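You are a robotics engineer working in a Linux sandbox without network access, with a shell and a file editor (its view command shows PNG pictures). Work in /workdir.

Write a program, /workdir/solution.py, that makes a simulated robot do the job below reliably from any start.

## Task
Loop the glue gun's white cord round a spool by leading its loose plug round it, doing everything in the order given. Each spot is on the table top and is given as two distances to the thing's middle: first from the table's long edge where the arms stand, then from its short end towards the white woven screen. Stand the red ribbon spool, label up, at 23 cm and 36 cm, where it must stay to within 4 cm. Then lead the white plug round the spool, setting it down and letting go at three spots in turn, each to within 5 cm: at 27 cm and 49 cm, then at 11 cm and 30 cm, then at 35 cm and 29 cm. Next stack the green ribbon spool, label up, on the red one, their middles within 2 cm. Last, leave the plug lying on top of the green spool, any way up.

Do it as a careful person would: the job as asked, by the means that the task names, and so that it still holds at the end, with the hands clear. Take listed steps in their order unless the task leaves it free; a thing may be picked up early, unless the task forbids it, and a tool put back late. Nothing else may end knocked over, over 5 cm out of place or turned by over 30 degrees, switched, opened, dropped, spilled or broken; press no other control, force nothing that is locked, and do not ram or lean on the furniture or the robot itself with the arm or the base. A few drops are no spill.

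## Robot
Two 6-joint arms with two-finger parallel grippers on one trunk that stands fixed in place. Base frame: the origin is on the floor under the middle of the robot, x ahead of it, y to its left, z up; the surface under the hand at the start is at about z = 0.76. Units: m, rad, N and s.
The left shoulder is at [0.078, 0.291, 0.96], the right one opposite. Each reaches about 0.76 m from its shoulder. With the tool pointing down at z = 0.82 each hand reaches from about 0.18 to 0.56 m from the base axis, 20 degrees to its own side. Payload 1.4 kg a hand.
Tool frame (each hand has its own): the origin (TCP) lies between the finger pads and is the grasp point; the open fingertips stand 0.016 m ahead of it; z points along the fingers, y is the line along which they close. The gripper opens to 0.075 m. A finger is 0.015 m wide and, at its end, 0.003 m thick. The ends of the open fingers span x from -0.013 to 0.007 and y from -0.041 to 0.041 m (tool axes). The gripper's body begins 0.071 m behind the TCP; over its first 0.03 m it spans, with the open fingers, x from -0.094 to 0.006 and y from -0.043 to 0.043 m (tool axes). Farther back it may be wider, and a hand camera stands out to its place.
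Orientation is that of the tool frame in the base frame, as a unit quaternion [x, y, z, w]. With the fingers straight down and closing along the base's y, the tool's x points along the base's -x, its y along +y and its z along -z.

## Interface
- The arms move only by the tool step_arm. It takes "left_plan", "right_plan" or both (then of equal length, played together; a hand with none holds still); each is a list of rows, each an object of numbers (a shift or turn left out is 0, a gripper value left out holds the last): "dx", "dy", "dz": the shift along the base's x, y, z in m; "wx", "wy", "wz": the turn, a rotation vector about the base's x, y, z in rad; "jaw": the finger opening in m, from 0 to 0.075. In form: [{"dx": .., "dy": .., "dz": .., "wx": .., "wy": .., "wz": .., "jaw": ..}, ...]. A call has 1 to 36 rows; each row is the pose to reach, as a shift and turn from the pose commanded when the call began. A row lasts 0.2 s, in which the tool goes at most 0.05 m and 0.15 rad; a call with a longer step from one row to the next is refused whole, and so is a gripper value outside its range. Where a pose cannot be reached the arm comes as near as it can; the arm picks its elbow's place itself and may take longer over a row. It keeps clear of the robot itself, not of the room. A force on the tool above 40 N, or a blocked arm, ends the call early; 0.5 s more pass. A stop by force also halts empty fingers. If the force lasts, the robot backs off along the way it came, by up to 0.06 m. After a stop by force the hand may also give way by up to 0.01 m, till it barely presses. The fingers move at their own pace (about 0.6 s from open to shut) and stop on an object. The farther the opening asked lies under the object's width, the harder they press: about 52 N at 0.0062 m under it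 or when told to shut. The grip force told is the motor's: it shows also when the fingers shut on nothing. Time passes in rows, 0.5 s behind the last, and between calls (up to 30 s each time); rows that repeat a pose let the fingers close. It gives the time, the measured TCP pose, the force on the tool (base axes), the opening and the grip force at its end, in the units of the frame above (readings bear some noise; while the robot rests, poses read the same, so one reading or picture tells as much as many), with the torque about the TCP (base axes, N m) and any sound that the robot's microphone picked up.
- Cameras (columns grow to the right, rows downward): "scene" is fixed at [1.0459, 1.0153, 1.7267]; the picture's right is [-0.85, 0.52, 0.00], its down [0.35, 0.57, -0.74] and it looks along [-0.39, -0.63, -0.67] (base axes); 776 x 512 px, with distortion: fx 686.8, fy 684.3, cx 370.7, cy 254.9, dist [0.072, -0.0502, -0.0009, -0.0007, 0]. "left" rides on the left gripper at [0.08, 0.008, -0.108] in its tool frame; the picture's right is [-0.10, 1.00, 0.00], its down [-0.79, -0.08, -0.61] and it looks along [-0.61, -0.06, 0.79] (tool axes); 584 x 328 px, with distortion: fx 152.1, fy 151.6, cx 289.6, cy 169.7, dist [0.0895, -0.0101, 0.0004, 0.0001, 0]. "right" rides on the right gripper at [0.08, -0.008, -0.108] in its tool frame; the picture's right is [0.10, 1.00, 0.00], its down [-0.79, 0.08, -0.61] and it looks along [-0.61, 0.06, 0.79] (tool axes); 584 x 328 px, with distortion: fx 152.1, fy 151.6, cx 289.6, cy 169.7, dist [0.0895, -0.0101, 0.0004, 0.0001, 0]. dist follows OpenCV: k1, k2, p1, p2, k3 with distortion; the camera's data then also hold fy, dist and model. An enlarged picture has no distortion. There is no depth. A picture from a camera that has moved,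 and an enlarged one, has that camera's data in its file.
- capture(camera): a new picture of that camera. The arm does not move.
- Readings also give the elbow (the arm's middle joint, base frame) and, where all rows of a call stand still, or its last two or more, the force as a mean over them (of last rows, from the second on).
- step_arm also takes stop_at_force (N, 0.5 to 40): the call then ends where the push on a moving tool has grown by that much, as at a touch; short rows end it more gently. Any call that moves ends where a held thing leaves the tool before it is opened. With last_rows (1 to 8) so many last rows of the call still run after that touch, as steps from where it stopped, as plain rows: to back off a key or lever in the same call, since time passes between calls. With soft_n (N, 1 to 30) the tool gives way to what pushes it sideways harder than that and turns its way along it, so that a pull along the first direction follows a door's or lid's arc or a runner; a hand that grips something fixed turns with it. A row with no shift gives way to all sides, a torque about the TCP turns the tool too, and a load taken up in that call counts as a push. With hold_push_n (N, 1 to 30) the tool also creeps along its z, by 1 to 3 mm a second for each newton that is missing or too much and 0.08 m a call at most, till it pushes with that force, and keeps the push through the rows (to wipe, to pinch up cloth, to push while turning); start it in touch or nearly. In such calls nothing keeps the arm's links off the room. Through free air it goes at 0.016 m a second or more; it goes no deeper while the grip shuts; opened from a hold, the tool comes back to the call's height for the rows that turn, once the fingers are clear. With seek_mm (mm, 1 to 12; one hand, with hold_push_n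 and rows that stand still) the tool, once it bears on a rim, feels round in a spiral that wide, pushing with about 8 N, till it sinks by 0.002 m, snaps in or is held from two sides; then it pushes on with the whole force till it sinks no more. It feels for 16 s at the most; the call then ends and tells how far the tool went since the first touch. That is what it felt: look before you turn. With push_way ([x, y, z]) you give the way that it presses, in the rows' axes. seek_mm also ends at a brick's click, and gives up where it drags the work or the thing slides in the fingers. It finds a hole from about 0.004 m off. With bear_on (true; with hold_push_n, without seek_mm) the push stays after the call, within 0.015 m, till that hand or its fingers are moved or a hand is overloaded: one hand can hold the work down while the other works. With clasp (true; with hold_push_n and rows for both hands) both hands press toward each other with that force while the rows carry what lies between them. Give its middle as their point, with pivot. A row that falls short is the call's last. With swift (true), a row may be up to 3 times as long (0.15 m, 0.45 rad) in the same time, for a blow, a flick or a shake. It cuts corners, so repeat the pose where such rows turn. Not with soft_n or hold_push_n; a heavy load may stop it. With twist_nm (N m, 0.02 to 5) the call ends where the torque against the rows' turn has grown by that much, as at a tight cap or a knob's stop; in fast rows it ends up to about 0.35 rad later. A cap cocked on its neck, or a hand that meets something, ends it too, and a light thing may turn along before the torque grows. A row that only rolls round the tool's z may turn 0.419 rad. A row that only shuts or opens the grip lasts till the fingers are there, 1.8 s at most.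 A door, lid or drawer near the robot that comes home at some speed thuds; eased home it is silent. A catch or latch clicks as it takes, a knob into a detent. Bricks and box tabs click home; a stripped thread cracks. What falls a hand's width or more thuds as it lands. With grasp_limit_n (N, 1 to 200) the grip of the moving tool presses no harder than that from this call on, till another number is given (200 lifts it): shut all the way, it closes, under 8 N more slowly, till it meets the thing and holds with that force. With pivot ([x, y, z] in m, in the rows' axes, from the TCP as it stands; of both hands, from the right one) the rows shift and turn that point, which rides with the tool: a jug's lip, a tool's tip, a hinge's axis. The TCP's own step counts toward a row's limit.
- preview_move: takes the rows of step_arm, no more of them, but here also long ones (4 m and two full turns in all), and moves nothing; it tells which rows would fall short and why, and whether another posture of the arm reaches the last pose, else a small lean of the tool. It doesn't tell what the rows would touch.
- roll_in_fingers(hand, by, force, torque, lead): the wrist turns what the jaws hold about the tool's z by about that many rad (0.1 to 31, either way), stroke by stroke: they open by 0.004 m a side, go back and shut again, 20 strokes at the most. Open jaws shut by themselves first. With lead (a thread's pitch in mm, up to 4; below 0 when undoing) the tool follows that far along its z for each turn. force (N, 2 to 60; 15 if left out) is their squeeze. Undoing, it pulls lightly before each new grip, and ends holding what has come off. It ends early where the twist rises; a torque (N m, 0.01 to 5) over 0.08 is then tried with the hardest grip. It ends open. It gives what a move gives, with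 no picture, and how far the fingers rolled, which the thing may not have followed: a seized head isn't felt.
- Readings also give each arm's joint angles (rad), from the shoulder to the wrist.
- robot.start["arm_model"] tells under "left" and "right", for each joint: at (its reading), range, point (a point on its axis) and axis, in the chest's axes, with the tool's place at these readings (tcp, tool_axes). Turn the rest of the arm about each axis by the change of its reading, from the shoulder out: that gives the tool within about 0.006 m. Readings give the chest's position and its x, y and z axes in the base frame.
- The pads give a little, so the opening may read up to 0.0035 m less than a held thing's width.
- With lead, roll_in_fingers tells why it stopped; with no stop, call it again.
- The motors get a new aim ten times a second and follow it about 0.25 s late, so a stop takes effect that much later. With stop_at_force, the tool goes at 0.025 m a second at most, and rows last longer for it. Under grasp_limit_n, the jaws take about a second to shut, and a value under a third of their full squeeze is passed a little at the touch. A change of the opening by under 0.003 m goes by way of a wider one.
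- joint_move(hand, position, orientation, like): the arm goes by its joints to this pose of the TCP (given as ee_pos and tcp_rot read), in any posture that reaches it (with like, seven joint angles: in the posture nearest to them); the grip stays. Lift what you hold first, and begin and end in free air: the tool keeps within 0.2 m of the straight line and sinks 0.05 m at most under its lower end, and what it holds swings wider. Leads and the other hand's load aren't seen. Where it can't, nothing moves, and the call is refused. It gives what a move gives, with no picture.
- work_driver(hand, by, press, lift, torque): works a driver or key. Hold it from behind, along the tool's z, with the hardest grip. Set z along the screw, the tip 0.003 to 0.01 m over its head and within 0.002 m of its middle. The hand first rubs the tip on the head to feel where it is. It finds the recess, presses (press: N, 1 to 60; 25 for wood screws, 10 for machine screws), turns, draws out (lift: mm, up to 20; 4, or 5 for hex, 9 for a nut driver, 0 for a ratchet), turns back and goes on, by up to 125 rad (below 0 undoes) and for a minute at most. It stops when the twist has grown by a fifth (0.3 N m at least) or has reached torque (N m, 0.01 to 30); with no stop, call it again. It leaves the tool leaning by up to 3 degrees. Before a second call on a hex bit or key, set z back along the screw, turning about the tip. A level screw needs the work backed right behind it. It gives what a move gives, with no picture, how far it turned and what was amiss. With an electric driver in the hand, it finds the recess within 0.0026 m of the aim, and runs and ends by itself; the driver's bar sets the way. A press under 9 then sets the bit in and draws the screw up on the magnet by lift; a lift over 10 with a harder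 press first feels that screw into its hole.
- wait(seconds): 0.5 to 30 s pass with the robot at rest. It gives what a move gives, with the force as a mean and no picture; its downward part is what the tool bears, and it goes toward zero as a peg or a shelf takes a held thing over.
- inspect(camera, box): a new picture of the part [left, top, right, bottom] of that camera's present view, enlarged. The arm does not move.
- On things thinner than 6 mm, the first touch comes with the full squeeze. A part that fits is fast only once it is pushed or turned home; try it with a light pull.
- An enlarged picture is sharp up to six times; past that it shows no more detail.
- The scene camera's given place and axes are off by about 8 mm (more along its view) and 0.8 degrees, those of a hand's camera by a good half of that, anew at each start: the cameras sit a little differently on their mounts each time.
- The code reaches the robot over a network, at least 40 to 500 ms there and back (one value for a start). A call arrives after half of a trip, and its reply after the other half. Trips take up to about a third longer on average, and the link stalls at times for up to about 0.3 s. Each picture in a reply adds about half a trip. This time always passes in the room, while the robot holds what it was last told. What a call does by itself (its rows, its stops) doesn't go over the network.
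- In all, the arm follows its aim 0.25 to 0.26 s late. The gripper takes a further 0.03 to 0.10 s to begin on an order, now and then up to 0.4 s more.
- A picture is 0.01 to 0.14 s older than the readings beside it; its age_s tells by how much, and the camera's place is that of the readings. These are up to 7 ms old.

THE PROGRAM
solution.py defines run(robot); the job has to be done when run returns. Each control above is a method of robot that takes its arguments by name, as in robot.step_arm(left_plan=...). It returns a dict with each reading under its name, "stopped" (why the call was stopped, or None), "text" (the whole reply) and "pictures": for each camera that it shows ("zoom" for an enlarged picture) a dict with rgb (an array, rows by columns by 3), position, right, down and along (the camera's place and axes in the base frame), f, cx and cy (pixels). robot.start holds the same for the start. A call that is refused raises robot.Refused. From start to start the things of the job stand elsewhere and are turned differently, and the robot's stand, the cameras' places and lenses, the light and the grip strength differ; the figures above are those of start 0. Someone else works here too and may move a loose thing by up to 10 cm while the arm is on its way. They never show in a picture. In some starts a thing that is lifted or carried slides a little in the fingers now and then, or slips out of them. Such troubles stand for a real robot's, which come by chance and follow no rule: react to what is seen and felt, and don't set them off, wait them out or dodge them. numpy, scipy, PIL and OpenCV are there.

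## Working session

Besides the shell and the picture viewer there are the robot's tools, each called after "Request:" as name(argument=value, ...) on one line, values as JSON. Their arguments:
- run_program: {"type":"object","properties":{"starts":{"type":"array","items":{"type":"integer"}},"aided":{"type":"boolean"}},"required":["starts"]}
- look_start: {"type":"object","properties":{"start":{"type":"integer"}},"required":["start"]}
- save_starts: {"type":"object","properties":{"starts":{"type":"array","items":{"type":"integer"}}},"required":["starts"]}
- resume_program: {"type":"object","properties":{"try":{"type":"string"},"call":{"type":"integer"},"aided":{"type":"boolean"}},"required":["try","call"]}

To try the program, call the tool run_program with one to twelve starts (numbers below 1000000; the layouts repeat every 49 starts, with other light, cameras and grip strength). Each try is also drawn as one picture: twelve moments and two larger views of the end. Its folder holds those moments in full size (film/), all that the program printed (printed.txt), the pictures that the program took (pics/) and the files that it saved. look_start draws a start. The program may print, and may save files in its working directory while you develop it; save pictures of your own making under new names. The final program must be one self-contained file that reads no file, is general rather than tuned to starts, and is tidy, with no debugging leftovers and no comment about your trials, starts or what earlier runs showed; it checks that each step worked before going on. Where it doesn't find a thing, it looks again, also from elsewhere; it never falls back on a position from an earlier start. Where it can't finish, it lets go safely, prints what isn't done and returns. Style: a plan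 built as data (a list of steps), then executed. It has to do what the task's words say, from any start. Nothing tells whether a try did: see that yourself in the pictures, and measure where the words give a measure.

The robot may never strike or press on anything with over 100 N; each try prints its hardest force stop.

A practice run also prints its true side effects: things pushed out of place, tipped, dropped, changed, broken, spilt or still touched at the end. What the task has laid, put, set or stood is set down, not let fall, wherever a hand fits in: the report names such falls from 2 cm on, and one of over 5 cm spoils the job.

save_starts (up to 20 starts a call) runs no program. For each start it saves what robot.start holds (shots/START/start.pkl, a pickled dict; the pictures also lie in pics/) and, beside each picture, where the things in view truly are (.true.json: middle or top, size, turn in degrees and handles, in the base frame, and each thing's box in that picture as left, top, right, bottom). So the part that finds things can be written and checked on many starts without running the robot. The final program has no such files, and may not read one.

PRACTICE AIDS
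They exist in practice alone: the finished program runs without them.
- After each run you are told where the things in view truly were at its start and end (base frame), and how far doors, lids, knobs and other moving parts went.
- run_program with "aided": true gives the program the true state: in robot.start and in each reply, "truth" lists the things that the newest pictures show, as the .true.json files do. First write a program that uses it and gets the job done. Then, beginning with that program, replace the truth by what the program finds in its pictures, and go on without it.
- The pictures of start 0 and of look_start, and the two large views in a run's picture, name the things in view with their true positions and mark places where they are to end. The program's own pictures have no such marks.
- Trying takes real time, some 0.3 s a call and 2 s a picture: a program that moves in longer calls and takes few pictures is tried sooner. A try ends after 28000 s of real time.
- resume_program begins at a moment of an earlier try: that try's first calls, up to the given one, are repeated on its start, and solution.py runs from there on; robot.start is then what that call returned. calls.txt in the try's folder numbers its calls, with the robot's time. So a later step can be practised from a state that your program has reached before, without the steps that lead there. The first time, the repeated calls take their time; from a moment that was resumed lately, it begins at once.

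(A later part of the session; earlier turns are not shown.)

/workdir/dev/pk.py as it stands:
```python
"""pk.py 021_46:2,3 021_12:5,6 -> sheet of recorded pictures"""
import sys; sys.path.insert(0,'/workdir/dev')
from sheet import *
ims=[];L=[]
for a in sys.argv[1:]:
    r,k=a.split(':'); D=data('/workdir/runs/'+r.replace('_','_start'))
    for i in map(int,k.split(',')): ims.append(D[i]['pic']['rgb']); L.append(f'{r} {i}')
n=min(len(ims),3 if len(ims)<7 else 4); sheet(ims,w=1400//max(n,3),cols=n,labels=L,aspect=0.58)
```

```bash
        """Measure the plug from two sides with a hand's camera; True if both pictures show it near the guess."""
        levels = [TABLE_Z] + [top[2] for top in self.spools.values() if gap(top, guess) < 0.05 and guess[2] > top[2]]
        views, found, self.plug_seen_by = [], [], None
        for side in np.sign(hand.reach.base[1]) * np.array([-0.07, 0.07]):
            self.overlook(hand, guess, side)
            views.append(hand.look(guess, within + 0.035))
            plugs, level = max(((find_plug(views[-1], guess, within, level), level) for level in levels),
                               key=lambda option: option[0][0].score)
            note_plug(self, "FIND", views[-1], plugs[0])
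            if plugs[0].score < PLUG_FAINT:
                return False
            found.append(plugs)
            guess, within, levels = plugs[0].centre, 0.03, [level]
        plug = agreed_plug(views, found, level)
        if plug is not None:
            self.plug, self.plug_seen_by = plug, hand
            note_plug(self, "PLUG", views[-1], plug)
        return plug is not None

    def search_plug(self, hand=None):
        """Look for the plug where it was last, then over the table outwards from there."""
        last = self.plug.centre if self.plug else self.spot(0.4, 0.48, 0.025)
        if self.plug and self.locate_plug(hand or self.nearer_hand(last), last, 0.05):
            return
        spots = [self.spot(a, b, 0.025) for a, b in zip(*grid(np.arange(0.06, 0.55, 0.12), np.arange(0.06, 0.85, 0.12)))]
        tops = [top + 0.025 * UP for top in self.spools.values()]
        for spot in sorted([at_height(last, TABLE_Z + 0.025)] + spots + tops, key=lambda spot: gap(spot, last)):
            if self.locate_plug(self.nearer_hand(spot), spot, 0.08):
                return
        raise Unfinished("the plug was not found")

    def find_things(self):
        self.search_spool("green")
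        self.search_spool("red")
        self.search_plug()
        self.plug_start, self.plug_seen_by = self.plug.centre, None

    def plug_grip(self):
        """The point at which to grip the plug as it lies, and the level direction in which the fingers close."""
        _, centre, rot = self.plug
        side = unit(np.cross(UP, rot[:, 1]) if abs(rot[2, 1]) < 0.7 else max(rot.T[::2], key=lambda a: -abs(a[2])) * FLAT)
        middle = centre + side * (plug_extent(rot, side) - plug_extent(rot, -side)) / 2
        return middle + UP * np.clip(0.028 - plug_extent(rot, -UP), 0.0, 0.012), side

    def plug_way(self, places):
        """The grip's places for carrying the plug: up from where it lies, then a little above each of these."""
        grip = self.plug_grip()[0]
        first = at_height(grip, max(places[0][2], self.plug_level()))
        return np.array([first, *places]) + (grip[2] - self.plug_level() + 0.012) * UP

    def plan_carry(self, hand, places, turns):
        """The best grasp and orientations for carrying the plug over these places, turning it as told."""
        (grip, side), way, obstacles = self.plug_grip(), self.plug_way(places), self.obstacles("plug")
        flip, lean = grid([0, np.pi], np.arange(-1.2, 1.21, 0.1))
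        square = tool_rotation(heading(side) + np.pi / 2 + flip, 0, 0, 0)
        square = Rotation.from_rotvec(np.outer(lean, side)).as_matrix() @ square
        twist, tip = grid(np.arange(-0.5, 0.51, 0.1), np.arange(-0.8, 0.81, 0.1))
        skews = Rotation.from_rotvec(np.outer(twist, UP) + np.outer(tip, np.cross(side, UP)))
        grasps = skews.as_matrix()[None] @ square[:, None]
        pos = grip - grasps @ PLUG_GRIP
        take = np.maximum(*(strain(hand, pos + part * back_off(grasps), grasps, obstacles) for part in (0.0, 0.8)))
        take += skews.magnitude() + 2 * np.maximum(skews.magnitude() - 0.3, 0)

        extra = np.arange(-2.4, 2.41, 0.15)
        angles = np.r_[0.0, turns] + np.outer(extra, np.linspace(0, 1, len(way) + 1)[1:])
        rots = turn_z(angles)[None] @ square[:, None, None]
        strains = strain(hand, way - rots @ PLUG_GRIP, rots, obstacles)
        put = strains[..., -1] + 0.1 * np.minimum(strains[..., :-1], 3).sum(-1) + 0.8 * extra ** 2
        rolls = hand.reach.wrist_angles(way - rots @ PLUG_GRIP, rots)[..., 3]
        put += np.where((abs(np.diff(rolls)) < 2.5).all(-1), 0.0, np.inf)
        jump = abs(hand.reach.wrist_angles(pos, grasps)[..., 3, None] - rolls[:, None, :, 0]) > 2.5
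        total = np.where(jump, np.inf, take[:, :, None] + put[:, None] + 0.4 * abs(lean)[:, None, None])
        i, j, k = np.unravel_index(total.argmin(), total.shape)
        note("  plan", hand.name, total.min(), np.degrees([lean[i], twist[j], tip[j], extra[k]]).round())
        return Carry(total.min(), hand, grasps[i, j], rots[i, k])

    def choose_carry(self, hands, places, turns):
        """The easiest carry by one of these hands, planned on that hand's own measure of the plug."""
        if self.plug_seen_by is None:
            self.search_plug()
        carries = [self.plan_carry(hand, places, turns) for hand in hands]
        for carry in sorted(carries, key=lambda carry: carry.cost + 0.2 * (carry.hand is not self.plug_seen_by)):
            if carry.hand is not self.plug_seen_by:
                self.search_plug(carry.hand)
                carry = self.plan_carry(carry.hand, places, turns)
            if carry.cost < 10:
                return carry
        raise Unfinished("the plug is out of reach")

    def follow_plug(self, hand, within):
        """Renew the plug's place from where the hand stands now; True if it shows there, lying as before."""
        view = hand.look(self.plug.centre, within + 0.035)
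        plug = track_plug(view, self.plug, within, self.plug_level())
        note_plug(self, "TRACK", view, plug)
        if plug.score < PLUG_FAINT or angle_between(plug.rot, self.plug.rot) > 0.6:
            return False
        self.plug = self.plug._replace(centre=view.nearest(plug.centre, self.plug.centre, np.array([0.012, 0.012, 0.005])))
        return True

    def grip_plug(self, hand, rot):
        """Bring the fingers round the plug's body and shut them; True if they hold it."""
        def hover(distance):
            return self.plug_grip()[0] - rot @ PLUG_GRIP + distance * back_off(rot)

        planned, self.plug_seen_by = self.plug.centre, None
        self.take_turn(hand)
        hand.travel(hover(1.7), rot, OPEN)
        seen = self.follow_plug(hand, 0.04)
        if seen or self.plug_lost:
            hand.follow([(hover(0.8), rot)])
            hand.settle(hover(0.8), rot, (0.004, 0.004, 0.005))
            self.follow_plug(hand, 0.02)
        if not (seen or self.plug_lost) or gap(self.plug.centre, planned) > 0.035:
            self.plug_lost = not seen
            hand.follow([(hover(1.7), rot)], ease=True)
            return False
        self.plug_lost = False
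        hand.shift(hover(0.0) - hand.pose()[0])
        hand.settle(hover(0.0), rot, (0.004, 0.005, 0.003), 2)
        hand.set_jaw(0.0, PLUG_FORCE)
        note("  opening", hand.opening(), hand.pose()[0] - hover(0.0))
        if PLUG_WIDTHS[0] < hand.opening() < PLUG_WIDTHS[1]:
            return True
        self.let_go(hand)
        return False

    def let_go(self, hand):
        """Open the fingers slowly, so that the plug settles between them, and draw them back."""
        if hand.opening() > PLUG_WIDTHS[0]:
            hand.send([{"jaw": opening} for opening in np.repeat(np.arange(hand.opening() + 0.004, OPEN, 0.004), 2).tolist() + [OPEN]])
        hand.set_jaw(OPEN)
        hand.follow([(hand.aim[0] + 1.7 * back_off(hand.aim[1]), hand.aim[1])], ease=True)

    def carry_plug(self, carry, places):
        """Carry the plug over these places and set it down at the last; returns how many of them it got to."""
        hand, reached = carry.hand, -1
        if not self.grip_plug(hand, carry.grasp):
            return 0
        way = self.plug_way(places)
        for pose in zip(way - carry.rots @ PLUG_GRIP, carry.rots):
            hand.follow([pose], 0.02, ease=True)
            note_way(self, hand, reached + 1, pose)
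            if hand.opening() < PLUG_WIDTHS[0]:
                self.plug = self.plug._replace(centre=at_height(hand.pose()[0], TABLE_Z + 0.025))
                break
            reached += 1
        else:
            hand.settle(*pose, (0.004, 0.004, 0.01), 2)
            hand.set_down(pose[0][2] - 0.012)
            self.plug = self.plug._replace(centre=at_height(hand.pose()[0], places[-1][2] + 0.025))
        note_held(self, hand)
        self.let_go(hand)
        self.search_plug(hand)
        return max(reached, 0)

    def lead_plug(self, spot, route):
        """Lead the plug along a route (spots, heights and turns in degrees) until it is seen lying at the spot."""
        goal = self.spot(*spot)
        places, turns = [self.spot(*row[:3]) for row in route], np.radians([row[3] for row in route])
        for attempt in range(8):
            done = self.carry_plug(self.choose_carry(self.hands, places, turns), places)
            miss = (goal - self.plug.centre) * FLAT
            note("  miss", miss)
            if done < len(places):
                places, turns = places[done:], turns[done:] - np.r_[0, turns][done]
            elif gap(miss, 0.0) < min(0.025 + 0.004 * attempt, 0.04) and self.plug_level() < TABLE_Z + 0.02:
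                if self.easy_heading is None:
                    self.easy_heading = heading(self.plug.rot[:, 1]) - 0.35
                return
            else:
                lift = (0.06 if gap_to_way(self.spools["red"], self.plug.centre, goal) < 0.07 else 0.0) * UP
                places, turns = [goal + 0.03 * unit(miss) + lift, goal + 0.012 * unit(miss)], np.zeros(2)
        raise Unfinished("the plug would not stay at its spot")

    def plug_on_top(self, within):
        top = self.spools["green"]
        return gap(self.plug.centre, top) < within and abs(self.plug_level() - top[2]) < 0.018

    def lay_plug(self, spot, aside, rest):
        """Lay the plug on the stack, after drawing slack into the cord, until it is seen to stay there."""
        for attempt in range(6):
            if self.plug_seen_by is None:
                self.search_plug()
            top = self.spools["green"]
            pull = unit((self.plug_start - top) * FLAT)
            turn = np.clip(wrap(self.easy_heading - heading(self.plug.rot[:, 1])), -0.8, 0.8) if attempt == 0 else 0.0
            sway = pull + (self.plug.rot[2, 2] > 0.7) * unit(turn_z(turn) @ self.plug.rot[:, 1] * FLAT)
            route = np.array([(self.plug.centre - top) * FLAT + 0.07 * UP, 0.1 * UP - 0.08 * pull, 0.01 * (UP - sway), -0.01 * sway])
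            carry = self.choose_carry(self.hands, top + route, [0.0, turn, turn, turn])
            if self.plug_on_top(0.06) or self.hover_over(carry.hand, "green", carry.rots[-1]):
                self.carry_plug(carry, self.spools["green"] + route)
            self.study_spool(carry.hand, "green")
            offset = self.stack_offset(carry.hand)
            if offset is None or gap(offset, 0.0) > 0.017 or gap(self.spools["red"], self.spot(*spot)) > 0.036:
                if "green" in self.spools and gap(self.plug.centre, self.spools["green"]) < 0.07:
                    self.lead_plug(rest, [(*rest, 0.1, 0), (*rest, 0.0, 0)])
                self.stack_spools(spot, aside)
            elif self.locate_plug(carry.hand, self.plug.centre, 0.04):
                self.see_spool(carry.hand, "green")
                note("  on top?", self.plug.centre - self.spools.get("green", 0), self.plug_level())
                if "green" in self.spools and self.plug_on_top(0.03):
                    return
                self.study_spool(carry.hand, "green")
        raise Unfinished("the plug would not stay on the green spool")


# Spots: from the table's long edge and from its short end. Routes add the plug's height and its turn in degrees.
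RED_SPOT, HANDOVER_SPOT, ASIDE_SPOT = (0.23, 0.36), (0.2, 0.36), (0.24, 0.08)
PLUG_SPOTS = [(0.27, 0.49), (0.11, 0.30), (0.35, 0.29)]
PLAN = [
    ("measure the table", Job.measure_table, {}),
    ("find the spools and the plug", Job.find_things, {}),
    ("stand the green spool between the hands", Job.stand_spool, dict(colour="green", spot=HANDOVER_SPOT, tolerance=0.04)),
    ("match the hands' measures", Job.match_hands, dict(colour="green")),
    ("stand the green spool out of the cord's way", Job.stand_spool, dict(colour="green", spot=ASIDE_SPOT, tolerance=0.04)),
    ("stand the red spool at its spot", Job.stand_spool, dict(colour="red", spot=RED_SPOT, tolerance=0.012)),
    ("lead the plug to the first spot", Job.lead_plug, dict(spot=PLUG_SPOTS[0], route=[
        (0.31, 0.5, 0.01, 0), (0.2, 0.51, 0.01, -5), (0.26, 0.5, 0.0, -15)])),
    ("lead the plug to the second spot", Job.lead_plug, dict(spot=PLUG_SPOTS[1], route=[
        (0.13, 0.45, 0.16, -10), (0.06, 0.28, 0.14, -25), (0.105, 0.3, 0.0, -25)])),
    ("lead the plug to the third spot", Job.lead_plug, dict(spot=PLUG_SPOTS[2], route=[
        (0.11, 0.28, 0.18, 0), (0.23, 0.21, 0.16, -5), (0.37, 0.27, 0.1, -10), (0.36, 0.285, 0.0, -10)])),
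    ("stack the green spool on the red one", Job.stack_spools, dict(spot=RED_SPOT, aside=ASIDE_SPOT)),
    ("lay the plug on the green spool", Job.lay_plug, dict(spot=RED_SPOT, aside=ASIDE_SPOT, rest=PLUG_SPOTS[2])),
]


def run(robot):
    job = Job(robot)
    for done, (_, step, details) in enumerate(PLAN):
        try:
            step(job, **details)
        except (Unfinished, robot.Refused) as trouble:
            print(f"Stopped: {trouble}. Not done: {'; '.join(name for name, _, _ in PLAN[done:])}.")
            break
    job.clear_hands()
EOF
python3 - <<'EOF'
s=open('/workdir/src/d_arm.py').read()
s=s.replace('''    def set_jaw(self''','''    def set_down(self, level):
        """Lower the hand towards a level until what it holds bears on something, then ease the pressure."""
        self.shift(UP * min(level + 0.006 - self.pose()[0][2], 0.0), 0.008)
        for _ in range(8):
            before = self.pose()[0][2]
            self.shift(-0.004 * UP)
            now = self.pose()[0][2]
            if now < level - 0.012 or (before - now < 0.0015 and self.aim[0][2] < now - 0.008):
                break
        note("  down", now - level, before - now, self.aim[0][2] - now)
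        self.shift(UP * max(now - 0.003 - self.aim[0][2], 0.0))

    def set_jaw(self''')
open('/workdir/src/d_arm.py','w').write(s)
EOF
cat > dev/x.py <<'EOF'

def rel(j,p): return np.round((np.asarray(p)-_O[0])*100,1)
def pose_text(rot):
    a=Rotation.from_matrix(rot).as_euler('ZXY',degrees=True); return f'{(a[0]+90+180)%360-180:.0f}/{a[1]:.0f}/{a[2]:.0f}'
def note_plug(j,tag,view,p):
    t=_TRUTH.get('plug'); _DATA[-1]['fit']=(tuple(p),tuple(p),0); _DATA[-1]['shift']=view.position-_DATA[-1]['pic']['position']
    note('   '+tag,f'{p.score:.2f}',rel(j,p.centre),pose_text(p.rot),'el%.0f'%np.degrees(np.arcsin(unit(view.position-p.centre)[2])),'|',*([rel(j,t['centre']),(t['yaw']+90+180)%360-180,t['tilt']] if t else []),'i',len(_DATA)-1,'call',j.link.robot.n)
def spools_true(j): return [rel(j,np.array(x['centre'])+[0,0,0.017]) for x in _DATA[-1]['truth'] if x['name']=='ribbon spool' and gap(x['centre'],_O[0])<0.4]
def note_spool(j,hand,colour,top):
    T=spools_true(j); m=None if top is None else rel(j,top)
    note('   spool',colour,hand.name[0],m,'err',*([min((m-t for t in T),key=np.linalg.norm).round(1)] if T and top is not None else []),'i',len(_DATA)-1,'call',j.link.robot.n)
def note_foot(j,foot,found):
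    note('   FOOT',None if found is None else np.round((found-foot)*100,1),*spools_true(j),'i',len(_DATA)-1)
def note_way(j,hand,i,pose):
    sh,tu=hand.error(*pose); note('   WAY',i,hand.name[0],rel(j,hand.pose()[0]),'off',np.round(sh*100,1),round(np.degrees(tu.magnitude())),hand.opening())
def note_held(j,hand):
    note('   HELD',rel(j,hand.pose()[0]),round(hand.opening(),3)); snap(j,_O[1]+'.h')
def snap(j,tag):
    c=View(j.link.robot.start['pictures']['scene']).project(_O[0]+[0.07,-0.05,0.03]).astype(int); w,h=(150,99)
    c=np.clip(c,[w,h],[776-w,512-h]); r=j.link.robot.inspect(camera='scene',box=[int(c[0]-w),int(c[1]-h),int(c[0]+w),int(c[1]+h)]); _DATA[-1]['tag']=tag
    t=_TRUTH.get('plug')
    if t: note(tag,'plug',rel(j,t['centre']),(t['yaw']+270)%360-180,t['tilt'],*[rel(j,x['centre']) for x in r['truth'] if x['name']=='ribbon spool'],'call',j.link.robot.n,'t',j.link.reading['time_s'])
_O=[np.zeros(3),'']
def run(robot):
    robot=_Rec(robot); j=Job(robot)
    f=[t for t in robot.start.get('truth',[]) if t['name']=='craft table far end']
    if f: f=f[0]['top']; _O[0]=np.array([f[0]-0.35+0.23,f[1]+0.22-0.36,TABLE_Z])
    note('origin',_O[0])
    try:
        for tag,(name,step,details) in zip('table find hand match aside red s1 s2 s3 stacked end'.split(),PLAN):
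            _O[1]=tag; note('STEP',name,'call',robot.n); step(j,**details)
            if tag=='table':
                if not f: _O[0]=j.spot(0.23,0.36); note('origin',_O[0])
                note('goal error',rel(j,j.spot(0.23,0.36)))
            if tag=='end': j.clear_hands(); robot.wait(seconds=3)
            if tag in('red','s1','s2','s3','stacked','end'): snap(j,tag)
        note('RESULT done')
    except Unfinished as e: note('UNFINISHED',e); print('UNFINISHED',e); j.clear_hands(); snap(j,'end')
    except Exception: note('CRASH',_tb.format_exc()); print('CRASH')
    finally: _pickle.dump(_DATA,open('data.pkl','wb'))
EOF
./build.sh dev/x.py; python3 -m pyflakes solution.py 2>/dev/null | head; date
```

```text
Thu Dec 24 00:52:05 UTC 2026
```

Request:
run_program(starts=[4,37], aided=true)

```text
start 4: the program ran to its end; ended at 798 s after 486 calls; force stops 0; side effects: none; picture: runs/023_start4/film.png
truly, at the start (base frame, m): ribbon spool middle [0.446, -0.085, 0.777], turned 168.0 degrees; craft table far end top [0.55, 0.23, 0.76], turned 0.0 degrees; glue gun plug middle [0.58, -0.019, 0.78], turned -122.0 degrees; craft table top [0.66, -0.5, 0.76], turned 0.0 degrees; ribbon spool middle [0.296, -0.237, 0.777], turned -157.0 degrees; small wooden block middle [0.33, -0.33, 0.765], turned 0.0 degrees; small wooden block middle [0.41, -0.33, 0.765], turned 0.0 degrees; small wooden block middle [0.25, -0.33, 0.765], turned 0.0 degrees; craft adhesive tube middle [0.52, -0.23, 0.771], turned 90.0 degrees; small wooden block middle [0.45, -0.41, 0.765], turned 0.0 degrees; adhesive tube cap middle [0.582, -0.23, 0.779], turned 90.0 degrees; wooden plaque middle [0.55, -0.33, 0.767], turned 0.0 degrees; candle holder middle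 [0.318, -0.506, 0.822], turned 0.0 degrees; round glass plate middle [0.32, -0.51, 0.762], turned 0.0 degrees; square base board middle [0.545, -0.47, 0.766], turned 0.0 degrees; wooden slat middle [0.723, -0.13, 0.773], turned 90.0 degrees
truly, at the end (base frame, m): ribbon spool middle [0.435, 0.122, 0.777], turned -180.0 degrees; craft table far end top [0.55, 0.23, 0.76], turned 0.0 degrees; glue gun plug middle [0.418, 0.15, 0.831], turned -123.0 degrees; craft table top [0.66, -0.5, 0.76], turned 0.0 degrees; ribbon spool middle [0.445, 0.124, 0.811], turned -126.0 degrees; candle holder middle [0.318, -0.506, 0.822], turned 0.0 degrees; round glass plate middle [0.32, -0.51, 0.762], turned 0.0 degrees; small wooden block middle [0.25, -0.33, 0.765], turned 0.0 degrees; small wooden block middle [0.33, -0.33, 0.765], turned 0.0 degrees; small wooden block middle [0.41, -0.33, 0.765], turned 0.0 degrees; small wooden block middle [0.45, -0.41, 0.765], turned 0.0 degrees; square base board middle [0.545, -0.47, 0.766], turned 0.0 degrees; wooden slat middle [0.237, -0.82, 0.773], turned 90.0 degrees; wooden plaque middle [0.55, -0.33, 0.767], turned 0.0 degrees; wooden slat middle [0.286, -0.82, 0.773], turned 90.0 degrees; wooden slat middle [0.337, -0.82, 0.773], turned 90.0 degrees
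truly, parts that move: glue gun stand turns from 0 (shut) to 120 (open) degrees: -0 at the start, -0 to -0 on the way, -0 at the end; glue gun trigger turns from 0 (shut) to 20 (open) degrees: -0 at the start, -0 to -0 on the way, -0 at the end; loaded glue stick slides from 0 (shut) to 134 (open) mm: 0 at the start, 0 to 0 on the way, 0 at the end; glue gun switch slides from 0 (shut) to 9 (open) mm: 9 at the start, 9 to 9 on the way, 9 at the end
UNFINISHED the plug would not stay on the green spool

start 37: the program ran to its end; ended at 351 s after 220 calls; force stops 0; side effects: none; picture: runs/023_start37/film.png
truly, at the start (base frame, m): ribbon spool middle [0.514, -0.05, 0.777], turned -114.0 degrees; craft table far end top [0.55, 0.28, 0.76], turned 0.0 degrees; glue gun plug middle [0.549, 0.037, 0.78], turned 92.0 degrees; craft table top [0.66, -0.45, 0.76], turned 0.0 degrees; ribbon spool middle [0.273, -0.145, 0.777], turned -137.0 degrees; small wooden block middle [0.25, -0.28, 0.765], turned 0.0 degrees; small wooden block middle [0.33, -0.28, 0.765], turned 0.0 degrees; small wooden block middle [0.41, -0.28, 0.765], turned 0.0 degrees; craft adhesive tube middle [0.52, -0.18, 0.771], turned 90.0 degrees; candle holder middle [0.318, -0.456, 0.822], turned 0.0 degrees; small wooden block middle [0.45, -0.36, 0.765], turned 0.0 degrees; adhesive tube cap middle [0.582, -0.18, 0.779], turned 90.0 degrees; wooden plaque middle [0.55, -0.28, 0.767], turned 0.0 degrees; round glass plate middle [0.32, -0.46, 0.762], turned 0.0 degrees
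truly, at the end (base frame, m): ribbon spool middle [0.514, -0.05, 0.777], turned -114.0 degrees; craft table far end top [0.55, 0.28, 0.76], turned 0.0 degrees; glue gun plug middle [0.549, 0.037, 0.78], turned 92.0 degrees; ribbon spool middle [0.27, -0.142, 0.795], turned -65.0 degrees; candle holder middle [0.318, -0.456, 0.822], turned 0.0 degrees; round glass plate middle [0.32, -0.46, 0.762], turned 0.0 degrees; small wooden block middle [0.25, -0.28, 0.765], turned 0.0 degrees; small wooden block middle [0.33, -0.28, 0.765], turned 0.0 degrees; small wooden block middle [0.45, -0.36, 0.765], turned 0.0 degrees; small wooden block middle [0.41, -0.28, 0.765], turned 0.0 degrees; square base board middle [0.545, -0.42, 0.766], turned 0.0 degrees; wooden slat middle [0.237, -0.77, 0.773], turned 90.0 degrees; wooden slat middle [0.286, -0.77, 0.773], turned 90.0 degrees; wooden slat middle [0.337, -0.77, 0.773], turned 90.0 degrees; paint brush middle [0.562, -0.55, 0.767], turned -17.0 degrees; wooden plaque middle [0.55, -0.28, 0.767], turned 0.0 degrees
truly, parts that move: glue gun stand turns from 0 (shut) to 120 (open) degrees: -0 at the start, -0 to -0 on the way, -0 at the end; glue gun trigger turns from 0 (shut) to 20 (open) degrees: -0 at the start, -0 to -0 on the way, -0 at the end; loaded glue stick slides from 0 (shut) to 134 (open) mm: 0 at the start, 0 to 0 on the way, 0 at the end
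UNFINISHED the green spool would not stand in its place
```

```bash
cd /workdir && cut -c1-170 runs/023_start37/log.txt | head -40; echo; grep -v -e WAY -e TEXT -e '  down' runs/023_start4/log.txt | sed 's/  */ /g' | cut -c1-150 | head -190
```

```text
origin [0.43 0.14 0.76]
STEP measure the table call 0
corner [0.1979 0.5128 0.76  ] -0.7728
goal error [-0.7  1.   0. ]
STEP find the spools and the plug call 17
   spool green r [-15.6 -27.    2.6] err [ 0.1  1.5 -0.8] i 10 call 24
   spool red r [  8.6 -17.7   4.1] err [0.2 1.3 0.7] i 13 call 29
   FIND 0.57 [ 12.1 -14.1   1.7] 167/17/40 el59 | [ 11.9 -10.3   2. ] -178.0 2 i 14 call 34
   FIND 0.65 [ 12.7 -11.7   3.9] -179/-8/13 el54 | [ 11.9 -10.3   2. ] -178.0 2 i 15 call 37
     heights 17.0 -18.0 8.0 miss 0.0037 [0.5514 0.6463]
   PLUG 0.60 [ 12.7 -12.3   3.1] -177/-9/15 el55 | [ 11.9 -10.3   2. ] -178.0 2 i 15 call 37
STEP stand the green spool between the hands call 37
PLAN green left 4.5837
   spool green l [-16.6 -32.1   2.4] err [-0.9 -3.6 -1. ] i 16 call 40
   spool green l [-17.  -30.7   4.6] err [-1.3 -2.2  1.2] i 17 call 41
   TEXT left hand  an: row 3 (row 3: the arm can't take that pose from this posture; short by 0.013 m and 0.0 rad)
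   TEXT left hand  : row 1 (row 1: the arm can't take that pose from this posture; short by 0.003 m and 0.017 rad)
   TEXT left hand  : row 1 (row 1: the arm can't take that pose from this posture; short by 0.006 m and 0.035 rad)
   TEXT left hand  : row 1 (row 1: the arm can't take that pose from this posture; short by 0.006 m and 0.052 rad)
   TEXT left hand  : row 1 (row 1: the arm can't take that pose from this posture; short by 0.007 m and 0.035 rad)
   spool green l [-17.  -31.3   4.6] err [-1.3 -2.8  1.2] i 18 call 47
   TEXT left hand  : row 1 (row 1: the arm can't take that pose from this posture; short by 0.012 m and 0.035 rad)
   TEXT left hand  n: row 1 (row 1: the arm can't take that pose from this posture; short by 0.01 m and 0.035 rad)
   TEXT left hand  : row 1 (row 1: the arm can't take that pose from this posture; short by 0.009 m and 0.035 rad)
   TEXT left hand  : row 1 (row 1: the arm can't take that pose from this posture; short by 0.009 m and 0.035 rad)
   TEXT left hand  : row 1 (row 1: the arm can't take that pose from this posture; short by 0.009 m and 0.035 rad)
   spool green l [-17.1 -31.3   4.6] err [-1.4 -2.8  1.2] i 19 call 53
   TEXT left hand  : row 1 (row 1: the arm can't take that pose from this posture; short by 0.011 m and 0.035 rad)
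   TEXT left hand  arm can: row 1 (row 1: joint 4 at its end (1 is at the shoulder); short by 0.006 m and 0.0 rad)
   TEXT left hand  an: row 1 (row 1: the arm can't take that pose from this posture; short by 0.008 m and 0.0 rad)
   TEXT left hand  an: row 1 (row 1: the arm can't take that pose from this posture; short by 0.007 m and 0.0 rad)
   TEXT left hand  n: row 1 (row 1: the arm can't take that pose from this posture; short by 0.01 m and 0.035 rad)
   spool green l [-17.1 -31.2   4.6] err [-1.4 -2.7  1.2] i 20 call 59
   TEXT left hand  : row 1 (row 1: the arm can't take that pose from this posture; short by 0.009 m and 0.035 rad)
   TEXT left hand  : row 1 (row 1: the arm can't take that pose from this posture; short by 0.008 m and 0.035 rad)
   TEXT left hand  : row 1 (row 1: the arm can't take that pose from this posture; short by 0.009 m and 0.035 rad)
   TEXT left hand  : row 1 (row 1: the arm can't take that pose from this posture; short by 0.008 m and 0.035 rad)
   spool green l [-17.1 -31.2   4.6] err [-1.4 -2.7  1.2] i 21 call 64
   TEXT left hand  : row 1 (row 1: the arm can't take that pose from this posture; short by 0.008 m and 0.035 rad)
   TEXT left hand  : row 1 (row 1: the arm can't take that pose from this posture; short by 0.008 m and 0.035 rad)

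origin [0.43 0.09 0.76]
STEP measure the table call 0
corner [0.1982 0.458 0.76 ] 0.048
goal error [-0.1 0.8 0. ]
STEP find the spools and the plug call 16
 spool green r [-13.4 -33.4 2.9] err [ 0. -0.7 -0.5] i 10 call 23
 spool red r [ 2. -18.4 2.9] err [ 0.4 -0.9 -0.5] i 13 call 28
 FIND 0.71 [ 15.7 -12.2 2.2] -28/-2/13 el65 | [ 15. -10.9 2. ] -32.0 4 i 14 call 31
 FIND 0.75 [ 15.2 -12.1 1.8] -30/-2/-6 el63 | [ 15. -10.9 2. ] -32.0 4 i 15 call 34
 heights -16.0 -8.0 -11.0 miss 0.0048 [0.7105 0.7885]
 PLUG 0.75 [ 15.4 -12.1 2. ] -29/-2/4 el62 | [ 15. -10.9 2. ] -32.0 4 i 15 call 34
STEP stand the green spool between the hands call 34
PLAN green right 18.3346
 spool green r [-13.2 -33.1 2.4] err [ 0.2 -0.4 -1. ] i 16 call 37
 spool green r [-12.9 -33. 2.4] err [ 0.5 -0.3 -1. ] i 17 call 43
 at [-0.0016 -0.001 0.0018] [-0.0033 -0.0005 0.0011]
 opening 0.069
 spool green r [-3. 0.7 2.8] err [ 0.9 -0.5 -0.6] i 18 call 57
STEP match the hands' measures call 57
 spool green r [-2.9 0.5 3. ] err [ 1. -0.7 -0.4] i 19 call 60
 spool green l [-3.1 -0.2 2.5] err [ 0.8 -1.4 -0.9] i 20 call 65
bias [-0.0014 -0.0036 -0.0091] [ 0.0014 0.0036 -0.0041]
STEP stand the green spool out of the cord's way call 65
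PLAN green left 0.0
 spool green l [-3.6 0.2 4.1] err [ 0.3 -1. 0.7] i 21 call 67
 spool green l [-3.7 0.3 4.3] err [ 0.2 -0.9 0.9] i 22 call 70
 at [ 0.0069 -0.0043 -0.0006] [ 0.002 -0.0005 0. ]
 opening 0.0685
 spool green l [ 1.2 28.9 4.4] err [0.3 0.9 1. ] i 23 call 81
STEP stand the red spool at its spot call 81
PLAN red left 22.9183
 spool red l [ 1.6 -18.8 5.4] err [ 0. -1.3 2. ] i 24 call 84
 spool red l [ 1.5 -18.8 5.4] err [-0.1 -1.3 2. ] i 25 call 87
 at [ 0.0037 -0.0031 -0.0014] [ 0.0015 -0.0009 -0.0006]
 opening 0.069
 spool red l [0.5 0.7 5.3] err [ 0.4 -0.8 1.9] i 26 call 98
PLAN red left 0.0
 spool red l [0.7 0.6 4.2] err [ 0.6 -0.9 0.8] i 27 call 101
 spool red l [0.3 0.7 4.2] err [ 0.2 -0.8 0.8] i 28 call 104
 at [ 0.0057 -0.0023 -0.0001] [ 0.0023 -0.0008 0. ]
 opening 0.0688
 spool red l [0.3 0.9 4.2] err [ 0.4 -0.9 0.8] i 29 call 117
red plug [ 15. -10.9 2. ] -32.0 4 [-0.1 1.8 1.7] [ 0.9 28. 1.7] call 118 t 174.4
STEP lead the plug to the first spot call 118
 FIND 0.72 [ 15.4 -12.3 2.6] -29/1/15 el65 | [ 15. -10.9 2. ] -32.0 4 i 31 call 123
 FIND 0.77 [ 15.7 -12.6 1.2] -29/-1/-8 el62 | [ 15. -10.9 2. ] -32.0 4 i 32 call 126
 heights -4.0 -4.0 -18.0 miss 0.0043 [0.728 0.7661]
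 PLUG 0.75 [ 15.2 -12.4 2.6] -29/1/2 el62 | [ 15. -10.9 2. ] -32.0 4 i 32 call 126
 plan left 0.28 [-40. -0. -0. -0.]
 plan right 0.36 [-52. -0. -0. -0.]
 TRACK 0.25 [ 15.5 -12.6 2.7] -28/-2/-7 el24 | [ 15. -10.9 2. ] -32.0 4 i 33 call 129
 TRACK 0.39 [ 16.2 -12.4 2.9] -28/1/-6 el12 | [ 15. -10.9 2. ] -32.0 4 i 34 call 132
 opening 0.0293 [ 0.0009 0.0007 -0.0006]
 HELD [ 2.8 -12.7 3. ] 0.029
s1.h plug [ 2.1 -11.1 2.1] -46.0 9 [-0.1 1.8 1.7] [ 0.9 28. 1.7] call 144 t 224.6
 FIND 0.94 [ 2.7 -12.9 2.3] -24/-7/-7 el72 | [ 2. -11.4 2. ] -27.0 11 i 36 call 150
 FIND 0.59 [ 2.3 -13.5 2.1] -23/-9/-7 el72 | [ 2. -11.4 2. ] -27.0 11 i 37 call 153
 heights -5.0 -7.0 -1.0 miss 0.0062 [0.9432 0.6959]
 PLUG 0.82 [ 2.4 -13.1 2.6] -24/-8/-6 el72 | [ 2. -11.4 2. ] -27.0 11 i 37 call 153
 miss [ 0.0142 0.0096 -0. ]
s1 plug [ 2. -11.4 2. ] -27.0 11 [-0.1 1.8 1.7] [ 0.9 28. 1.7] call 154 t 247.6
STEP lead the plug to the second spot call 154
 plan left 0.1988 [-23. -0. -0. -0.]
 plan right 0.7784 [ 6. -0. 6. -0.]
 FIND 0.88 [ 2.5 -14.5 2. ] -23/3/-6 el68 | [ 2. -11.4 2. ] -27.0 11 i 39 call 159
 FIND 0.78 [ 3.3 -12.8 4.2] -26/-5/1 el61 | [ 2. -11.4 2. ] -27.0 11 i 40 call 162
 heights 24.0 -9.0 12.0 miss 0.004 [0.8949 0.783 ]
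 PLUG 0.84 [ 3.2 -13.4 3.1] -25/-1/-2 el63 | [ 2. -11.4 2. ] -27.0 11 i 40 call 162
 plan left 0.2056 [-29. -0. -0. -0.]
 TRACK 0.50 [ 3.4 -13.5 4.1] -28/-2/0 el42 | [ 2. -11.4 2. ] -27.0 11 i 41 call 165
 TRACK 0.51 [ 2.8 -12.9 4.4] -27/-7/-0 el36 | [ 2. -11.4 2. ] -27.0 11 i 42 call 167
 opening 0.0275 [ 0.0043 -0.0074 0.0036]
 HELD [-12.6 7. 3.4] 0.028
s2.h plug [-14.5 9.7 2.1] -47.0 11 [-0.1 1.8 1.7] [ 0.9 28. 1.7] call 180 t 304.3
 FIND 0.81 [-13.7 8.1 1.2] -43/4/-1 el70 | [-14.6 9.6 2. ] -46.0 9 i 44 call 186
 FIND 0.71 [-14.1 8. 3. ] -44/-6/0 el69 | [-14.6 9.6 2. ] -46.0 9 i 45 call 189
 heights -12.0 -18.0 -0.0 miss 0.0007 [0.8075 0.7259]
 PLUG 0.77 [-13.7 8.3 2.1] -44/-1/0 el69 | [-14.6 9.6 2. ] -46.0 9 i 45 call 189
 miss [ 0.0155 -0.0151 -0. ]
s2 plug [-14.6 9.6 2. ] -46.0 9 [-0.1 1.8 1.7] [ 0.9 28. 1.7] call 190 t 321.2
STEP lead the plug to the third spot call 190
 plan left 0.1622 [-17. -0. -0. -0.]
 plan right 4.0346 [ 52. -11. -0. -77.]
 TRACK 0.40 [-13. 7.7 3. ] -45/5/4 el50 | [-14.6 9.6 2. ] -46.0 9 i 47 call 193
 TRACK 0.41 [-14. 8.3 3.9] -45/-8/4 el47 | [-14.6 9.6 2. ] -46.0 9 i 48 call 195
 opening 0.0285 [0.0076 0.0017 0.0067]
 HELD [12.9 8.6 3.1] 0.028
s3.h plug [11.3 10.9 2.1] -58.0 9 [0.3 3. 1.7] [ 0.9 28. 1.7] call 211 t 355.8
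 FIND 0.64 [12.9 7.2 0.9] -37/38/0 el68 | [11.4 9.8 2. ] -50.0 5 i 50 call 217
 FIND 0.79 [13.3 10.4 2.8] -55/10/11 el60 | [11.4 9.8 2. ] -50.0 5 i 51 call 220
 heights 23.0 -2.0 -2.0 miss 0.001 [0.6427 0.7926]
 PLUG 0.72 [12.9 9.4 3. ] -52/8/7 el63 | [11.4 9.8 2. ] -50.0 5 i 51 call 220
 miss [-0.0106 -0.0154 -0. ]
s3 plug [11.4 9.8 2. ] -50.0 5 [0.3 3. 1.7] [ 0.9 28. 1.7] call 221 t 376.8
STEP stack the green spool on the red one call 221
 spool red l [1.2 2. 4.2] err [ 0.9 -1. 0.8] i 53 call 224
 spool red l [0.9 2.3 4.2] err [ 0.6 -0.7 0.8] i 54 call 226
 spool green l [ 1.5 28.9 4.2] err [0.6 0.9 0.8] i 55 call 229
 spool green l [ 1.3 28.7 4.2] err [0.4 0.7 0.8] i 56 call 233
 spool green l [ 1.2 28.7 4.4] err [0.3 0.7 1. ] i 57 call 235
 at [ 0.0018 -0.0005 0.0006] [-0.0013 -0.0001 0. ]
 opening 0.0686
 spool red l [0.9 2.4 3.6] err [ 0.6 -0.6 0.2] i 58 call 241
 spool green l [1.2 2.3 7.8] err [ 0.4 -0.7 1. ] i 59 call 250
 spool green l [1. 2.5 8.9] err [ 0.2 -0.5 2.1] i 60 call 253
 FOOT [ 0. -0.1 0. ] [0.3 3. 3.4] [0.8 3. 6.8] i 61
stacked plug [11.4 9.8 2. ] -50.0 5 [0.3 3. 1.7] [0.8 3. 5.1] call 255 t 424.8
STEP lay the plug on the green spool call 255
 plan left 0.2003 [-29. -0. -0. -0.]
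 plan right 4.0905 [ 46. -29. 29. -34.]
 spool green l [1.5 2.4 8.6] err [ 0.7 -0.6 1.8] i 63 call 258
 TRACK 0.38 [13.1 8.8 3.4] -47/15/11 el43 | [11.4 9.8 2. ] -50.0 5 i 64 call 261
 TRACK 0.40 [13.1 7.6 3. ] -44/14/5 el35 | [11.4 9.8 2. ] -50.0 5 i 65 call 263
 opening 0.0282 [ 0.0066 -0.0017 0.0022]
 HELD [ 0.1 4. 10.2] 0.028
end.h plug [-1.7 6.2 8.8] -43.0 6 [0.3 3. 1.7] [0.8 3. 5.1] call 279 t 456.7
 FIND 0.31 [0.2 4.8 6.6] -34/-8/3 el67 | [-1.3 5.9 7.1] -34.0 5 i 67 call 285
 FIND 0.10 [-0.8 4.7 9.2] -153/-85/149 el67 | [-1.3 5.9 7.1] -34.0 5 i 68 call 288
 FIND 0.34 [0.1 3.7 4.8] -33/-10/-1 el66 | [-1.3 5.9 7.1] -34.0 5 i 69 call 291
 FIND 0.22 [2.8 6.5 2. ] -18/-11/36 el64 | [-1.3 5.9 7.1] -34.0 5 i 70 call 294
 FIND 0.35 [-0.1 4.6 6.6] -34/-11/4 el68 | [-1.3 5.9 7.1] -34.0 5 i 71 call 297
 FIND 0.15 [-1.3 4.7 10.2] 78/-66/-74 el66 | [-1.3 5.9 7.1] -34.0 5 i 72 call 300
 heights -7.0 -18.0 -2.0 miss 0.0016 [0.353 0.1277]
 PLUG 0.24 [-0.2 5. 7.7] -35/-11/0 el66 | [-1.3 5.9 7.1] -34.0 5 i 72 call 300
 spool green l [2.4 2.5 8.1] err [ 1.1 -0.8 1.3] i 73 call 303
 spool green l [1.6 2.9 8.9] err [ 0.3 -0.4 2.1] i 74 call 306
 FOOT [-0.5 -0.5 0. ] [0.3 3. 3.4] [1.3 3.3 6.8] i 75
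 FIND 0.38 [-0.1 4.6 6.5] -35/-9/-0 el64 | [-1.3 5.9 7.1] -34.0 5 i 76 call 310
 FIND 0.14 [-0.2 5. 7.6] -31/-5/-6 el65 | [-1.3 5.9 7.1] -34.0 5 i 77 call 313
 heights -9.0 -19.0 -9.0 miss 0.0006 [0.3771 0.1597]
 PLUG 0.27 [-0.2 5. 7.5] -34/-8/-2 el65 | [-1.3 5.9 7.1] -34.0 5 i 77 call 313
 spool green l [2. 2.2 8. ] err [ 0.7 -1.1 1.2] i 78 call 314
 on top? [-0.022 0.0286 -0.0044] 0.8058
 spool green l [2.4 2.5 8. ] err [ 1.1 -0.8 1.2] i 79 call 317
 plan left 0.1 [ 0. -0. -6. -0.]
 plan right 2.6605 [ 46. -17. 17. -52.]
 spool green l [2. 2.6 7.6] err [ 0.7 -0.7 0.8] i 80 call 319
 TRACK 0.23 [-0.3 4.6 6.7] -35/-6/-3 el67 | [-1.3 5.9 7.1] -34.0 5 i 81 call 322
 TRACK 0.19 [-1.2 5.1 8.9] -40/1/-3 el61 | [-1.3 5.9 7.1] -34.0 5 i 82 call 324
 opening 0.0635 [ 0.0003 -0.002 0.0003]
 spool green l [2.4 2.5 7.8] err [ 1. -0.9 1. ] i 83 call 333
 spool green l [1.6 3. 8.9] err [ 0.2 -0.4 2.1] i 84 call 336
 FOOT [-0.5 -0.5 0. ] [0.3 3.1 3.4] [1.4 3.4 6.8] i 85
 FIND 0.39 [-0.1 4.7 6.7] -34/-9/1 el65 | [-1.3 6. 7.1] -33.0 4 i 86 call 340
 FIND 0.10 [-0.1 5.3 7. ] -124/18/-3 el66 | [-1.3 6. 7.1] -33.0 4 i 87 call 343
 FIND 0.38 [-0.1 4.6 6.6] -34/-9/1 el64 | [-1.3 6. 7.1] -33.0 4 i 88 call 346
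 FIND 0.18 [-0.1 5. 7.5] -31/-4/-8 el65 | [-1.3 6. 7.1] -33.0 4 i 89 call 349
 heights -9.0 -18.0 -10.0 miss 0.001 [0.397 0.1848]
 PLUG 0.29 [-0.2 5. 7.5] -33/-8/-2 el65 | [-1.3 6. 7.1] -33.0 4 i 89 call 349
 plan left 0.3073 [ -6. -11. -6. -0.]
 plan right 2.792 [ 46. -17. 17. -52.]
 spool green l [2.1 2.6 7.9] err [ 0.7 -0.8 1.1] i 90 call 352
 TRACK 0.28 [-0.1 4.4 7.1] -33/-6/6 el61 | [-1.3 6. 7.1] -33.0 4 i 91 call 354
 TRACK 0.24 [-0.6 4.4 7.6] -35/-7/3 el55 | [-1.3 6. 7.1] -33.0 4 i 92 call 357
 opening 0.0646 [ 0.0021 -0.002 -0.0008]
 spool green l [2.2 2.2 7.9] err [ 1. -0.9 1.1] i 93 call 366
 spool green l [1.4 2.6 8.9] err [ 0.2 -0.5 2.1] i 94 call 369
 FOOT [-0.5 -0.4 0. ] [0.2 2.9 3.4] [1.2 3.1 6.8] i 95
 FIND 0.40 [-0.2 4.5 6.5] -35/-8/2 el64 | [-1.5 5.8 7.1] -34.0 4 i 96 call 373
 FIND 0.18 [1.5 5.6 5.8] -37/18/47 el63 | [-1.5 5.8 7.1] -34.0 4 i 97 call 376
 heights -10.0 -19.0 -10.0 miss 0.0012 [0.3954 0.1549]
 PLUG 0.28 [-0.3 4.9 7.4] -34/-7/-1 el65 | [-1.5 5.8 7.1] -34.0 4 i 97 call 376
 spool green l [1.9 1.9 7.9] err [ 0.7 -1.2 1.1] i 98 call 377
 on top? [-0.0225 0.0295 -0.0052] 0.8048
 spool green l [2.2 2.3 7.9] err [ 1. -0.8 1.1] i 99 call 380
 plan left 0.1358 [ 0. -0. -6. -0.]
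 plan right 2.7057 [ 46. -17. 17. -52.]
 spool green l [1.7 2.4 7.5] err [ 0.5 -0.7 0.7] i 100 call 382
 TRACK 0.22 [-0.4 4.6 7. ] -33/-8/7 el68 | [-1.5 5.8 7.1] -34.0 4 i 101 call 385
 TRACK 0.17 [-1. 4.7 7.6] -37/-3/9 el61 | [-1.5 5.8 7.1] -34.0 4 i 102 call 387
 opening 0.0621 [-0.0017 -0.0011 -0.0007]
 spool green l [2.4 2.4 7.8] err [ 1. -0.9 1. ] i 103 call 396
 spool green l [1.7 2.9 8.9] err [ 0.3 -0.4 2.1] i 104 call 399
 FOOT [-0.5 -0.4 0. ] [0.4 3.1 3.4] [1.4 3.3 6.8] i 105
 FIND 0.27 [1.4 3.2 2.6] -27/35/-5 el67 | [-1.3 5.9 7.1] -33.0 4 i 106 call 403
 FIND 0.14 [0.9 6.5 3.6] -114/5/-15 el65 | [-1.3 5.9 7.1] -33.0 4 i 107 call 406
 FIND 0.31 [1.4 3. 2.5] -27/34/-8 el66 | [-1.3 5.9 7.1] -33.0 4 i 108 call 409
 FIND 0.23 [2.5 6.9 2.5] -14/-10/40 el62 | [-1.3 5.9 7.1] -33.0 4 i 109 call 412
 FIND 0.34 [0.7 2.2 3.1] -35/-17/-2 el60 | [-1.3 5.9 7.1] -33.0 4 i 110 call 415
 FIND -0.11 [4.4 1.2 1.2] -44/-19/82 el62 | [-1.3 5.9 7.1] -33.0 4 i 111 call 418
 FIND 0.37 [0.1 3.7 4.9] -32/-10/-3 el68 | [-1.3 5.9 7.1] -33.0 4 i 112 call 421
 FIND 0.05 [1.9 5.9 2.9] -16/-10/33 el67 | [-1.3 5.9 7.1] -33.0 4 i 113 call 424
 FIND 0.44 [-0.4 4.3 7. ] -31/9/-0 el75 | [-1.3 5.9 7.1] -33.0 4 i 114 call 427
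 FIND 0.13 [0.9 5. 5.8] -129/16/12 el65 | [-1.3 5.9 7.1] -33.0 4 i 115 call 430
 heights -16.0 -12.0 -1.0 miss 0.005 [0.2975 0.2237]
 PLUG 0.26 [-0.7 4.7 9. ] 151/-84/94 el65 | [-1.3 5.9 7.1] -33.0 4 i 115 call 430
 plan left 0.24 [-6. 11. -0. -0.]
 plan right 1.8952 [-52. 11. 11. 26.]
 spool green l [2.1 2.5 7.9] err [ 0.7 -0.8 1.1] i 116 call 433
 TRACK 0.05 [0.4 5.4 7.6] 40/-68/-24 el62 | [-1.3 5.9 7.1] -33.0 4 i 117 call 435
```

```bash
cd /workdir && python3 dev/pk.py 023_4:59,61,66,67,68,73,75,81,82 && cp dev/a.png dev/b.png; sed -n 41,200p runs/023_start37/log.txt | grep -v TEXT | cut -c1-150 | head -30
```

```text
   spool green l [-17.1 -31.3   4.6] err [-1.4 -2.8  1.2] i 22 call 69
  at [-0.0067  0.0189 -0.0116] [-0.0079 -0.0076  0.0006]
  opening 0.0336
PLAN green left 16.0428
   spool green l None err i 23 call 76
   spool green l None err i 23 call 76
   spool green l [-16.8 -34.2   0.9] err [-0.8 -6.  -4.3] i 25 call 78
   spool green l [-17.2 -33.9  -1.5] err [-1.2 -5.7 -6.7] i 26 call 79
   spool green l [-17.6 -32.    0.8] err [-1.6 -3.8 -4.4] i 27 call 82
   spool green l [-17.2 -32.6   1.1] err [-1.2 -4.4 -4.1] i 28 call 87
   spool green l [-17.3 -32.4   0.6] err [-1.3 -4.2 -4.6] i 29 call 90
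  at [-0.0015 -0.0049  0.03  ] [ 0.0021  0.0004 -0.0006]
PLAN green left 16.0428
   spool green l [-17.4 -32.7   0.4] err [-1.4 -4.5 -4.8] i 30 call 95
   spool green l [-17.4 -32.2   1. ] err [-1.4 -4.  -4.2] i 31 call 100
   spool green l [-17.1 -32.8   0.4] err [-1.1 -4.6 -4.8] i 32 call 104
   spool green l [-17.3 -32.    1.3] err [-1.3 -3.8 -3.9] i 33 call 107
   spool green l [-16.9 -32.8   0.3] err [-0.9 -4.6 -4.9] i 34 call 111
   spool green l [-17.5 -32.    1.3] err [-1.5 -3.8 -3.9] i 35 call 116
  at [ 0.0042 -0.0088  0.0242] [ 0.0086 -0.0022 -0.0025]
PLAN green left 13.751
   spool green l [-17.4 -33.   -0.6] err [-1.4 -4.8 -5.8] i 36 call 121
   spool green l [-17.5 -32.2   1. ] err [-1.5 -4.  -4.2] i 37 call 127
   spool green l [-17.6 -32.1   1. ] err [-1.6 -3.9 -4.2] i 38 call 128
   spool green l [-17.6 -32.    1.1] err [-1.6 -3.8 -4.1] i 39 call 129
   spool green l [-17.1 -32.7   0.4] err [-1.1 -4.5 -4.8] i 40 call 133
   spool green l [-17.3 -31.9   0.9] err [-1.3 -3.7 -4.3] i 41 call 138
  at [-0.0016 -0.0076  0.0267] [ 0.0059  0.0014 -0.0014]
PLAN green left 13.751
   spool green l [-17.5 -32.8   0.1] err [-1.5 -4.6 -5.1] i 42 call 143
```

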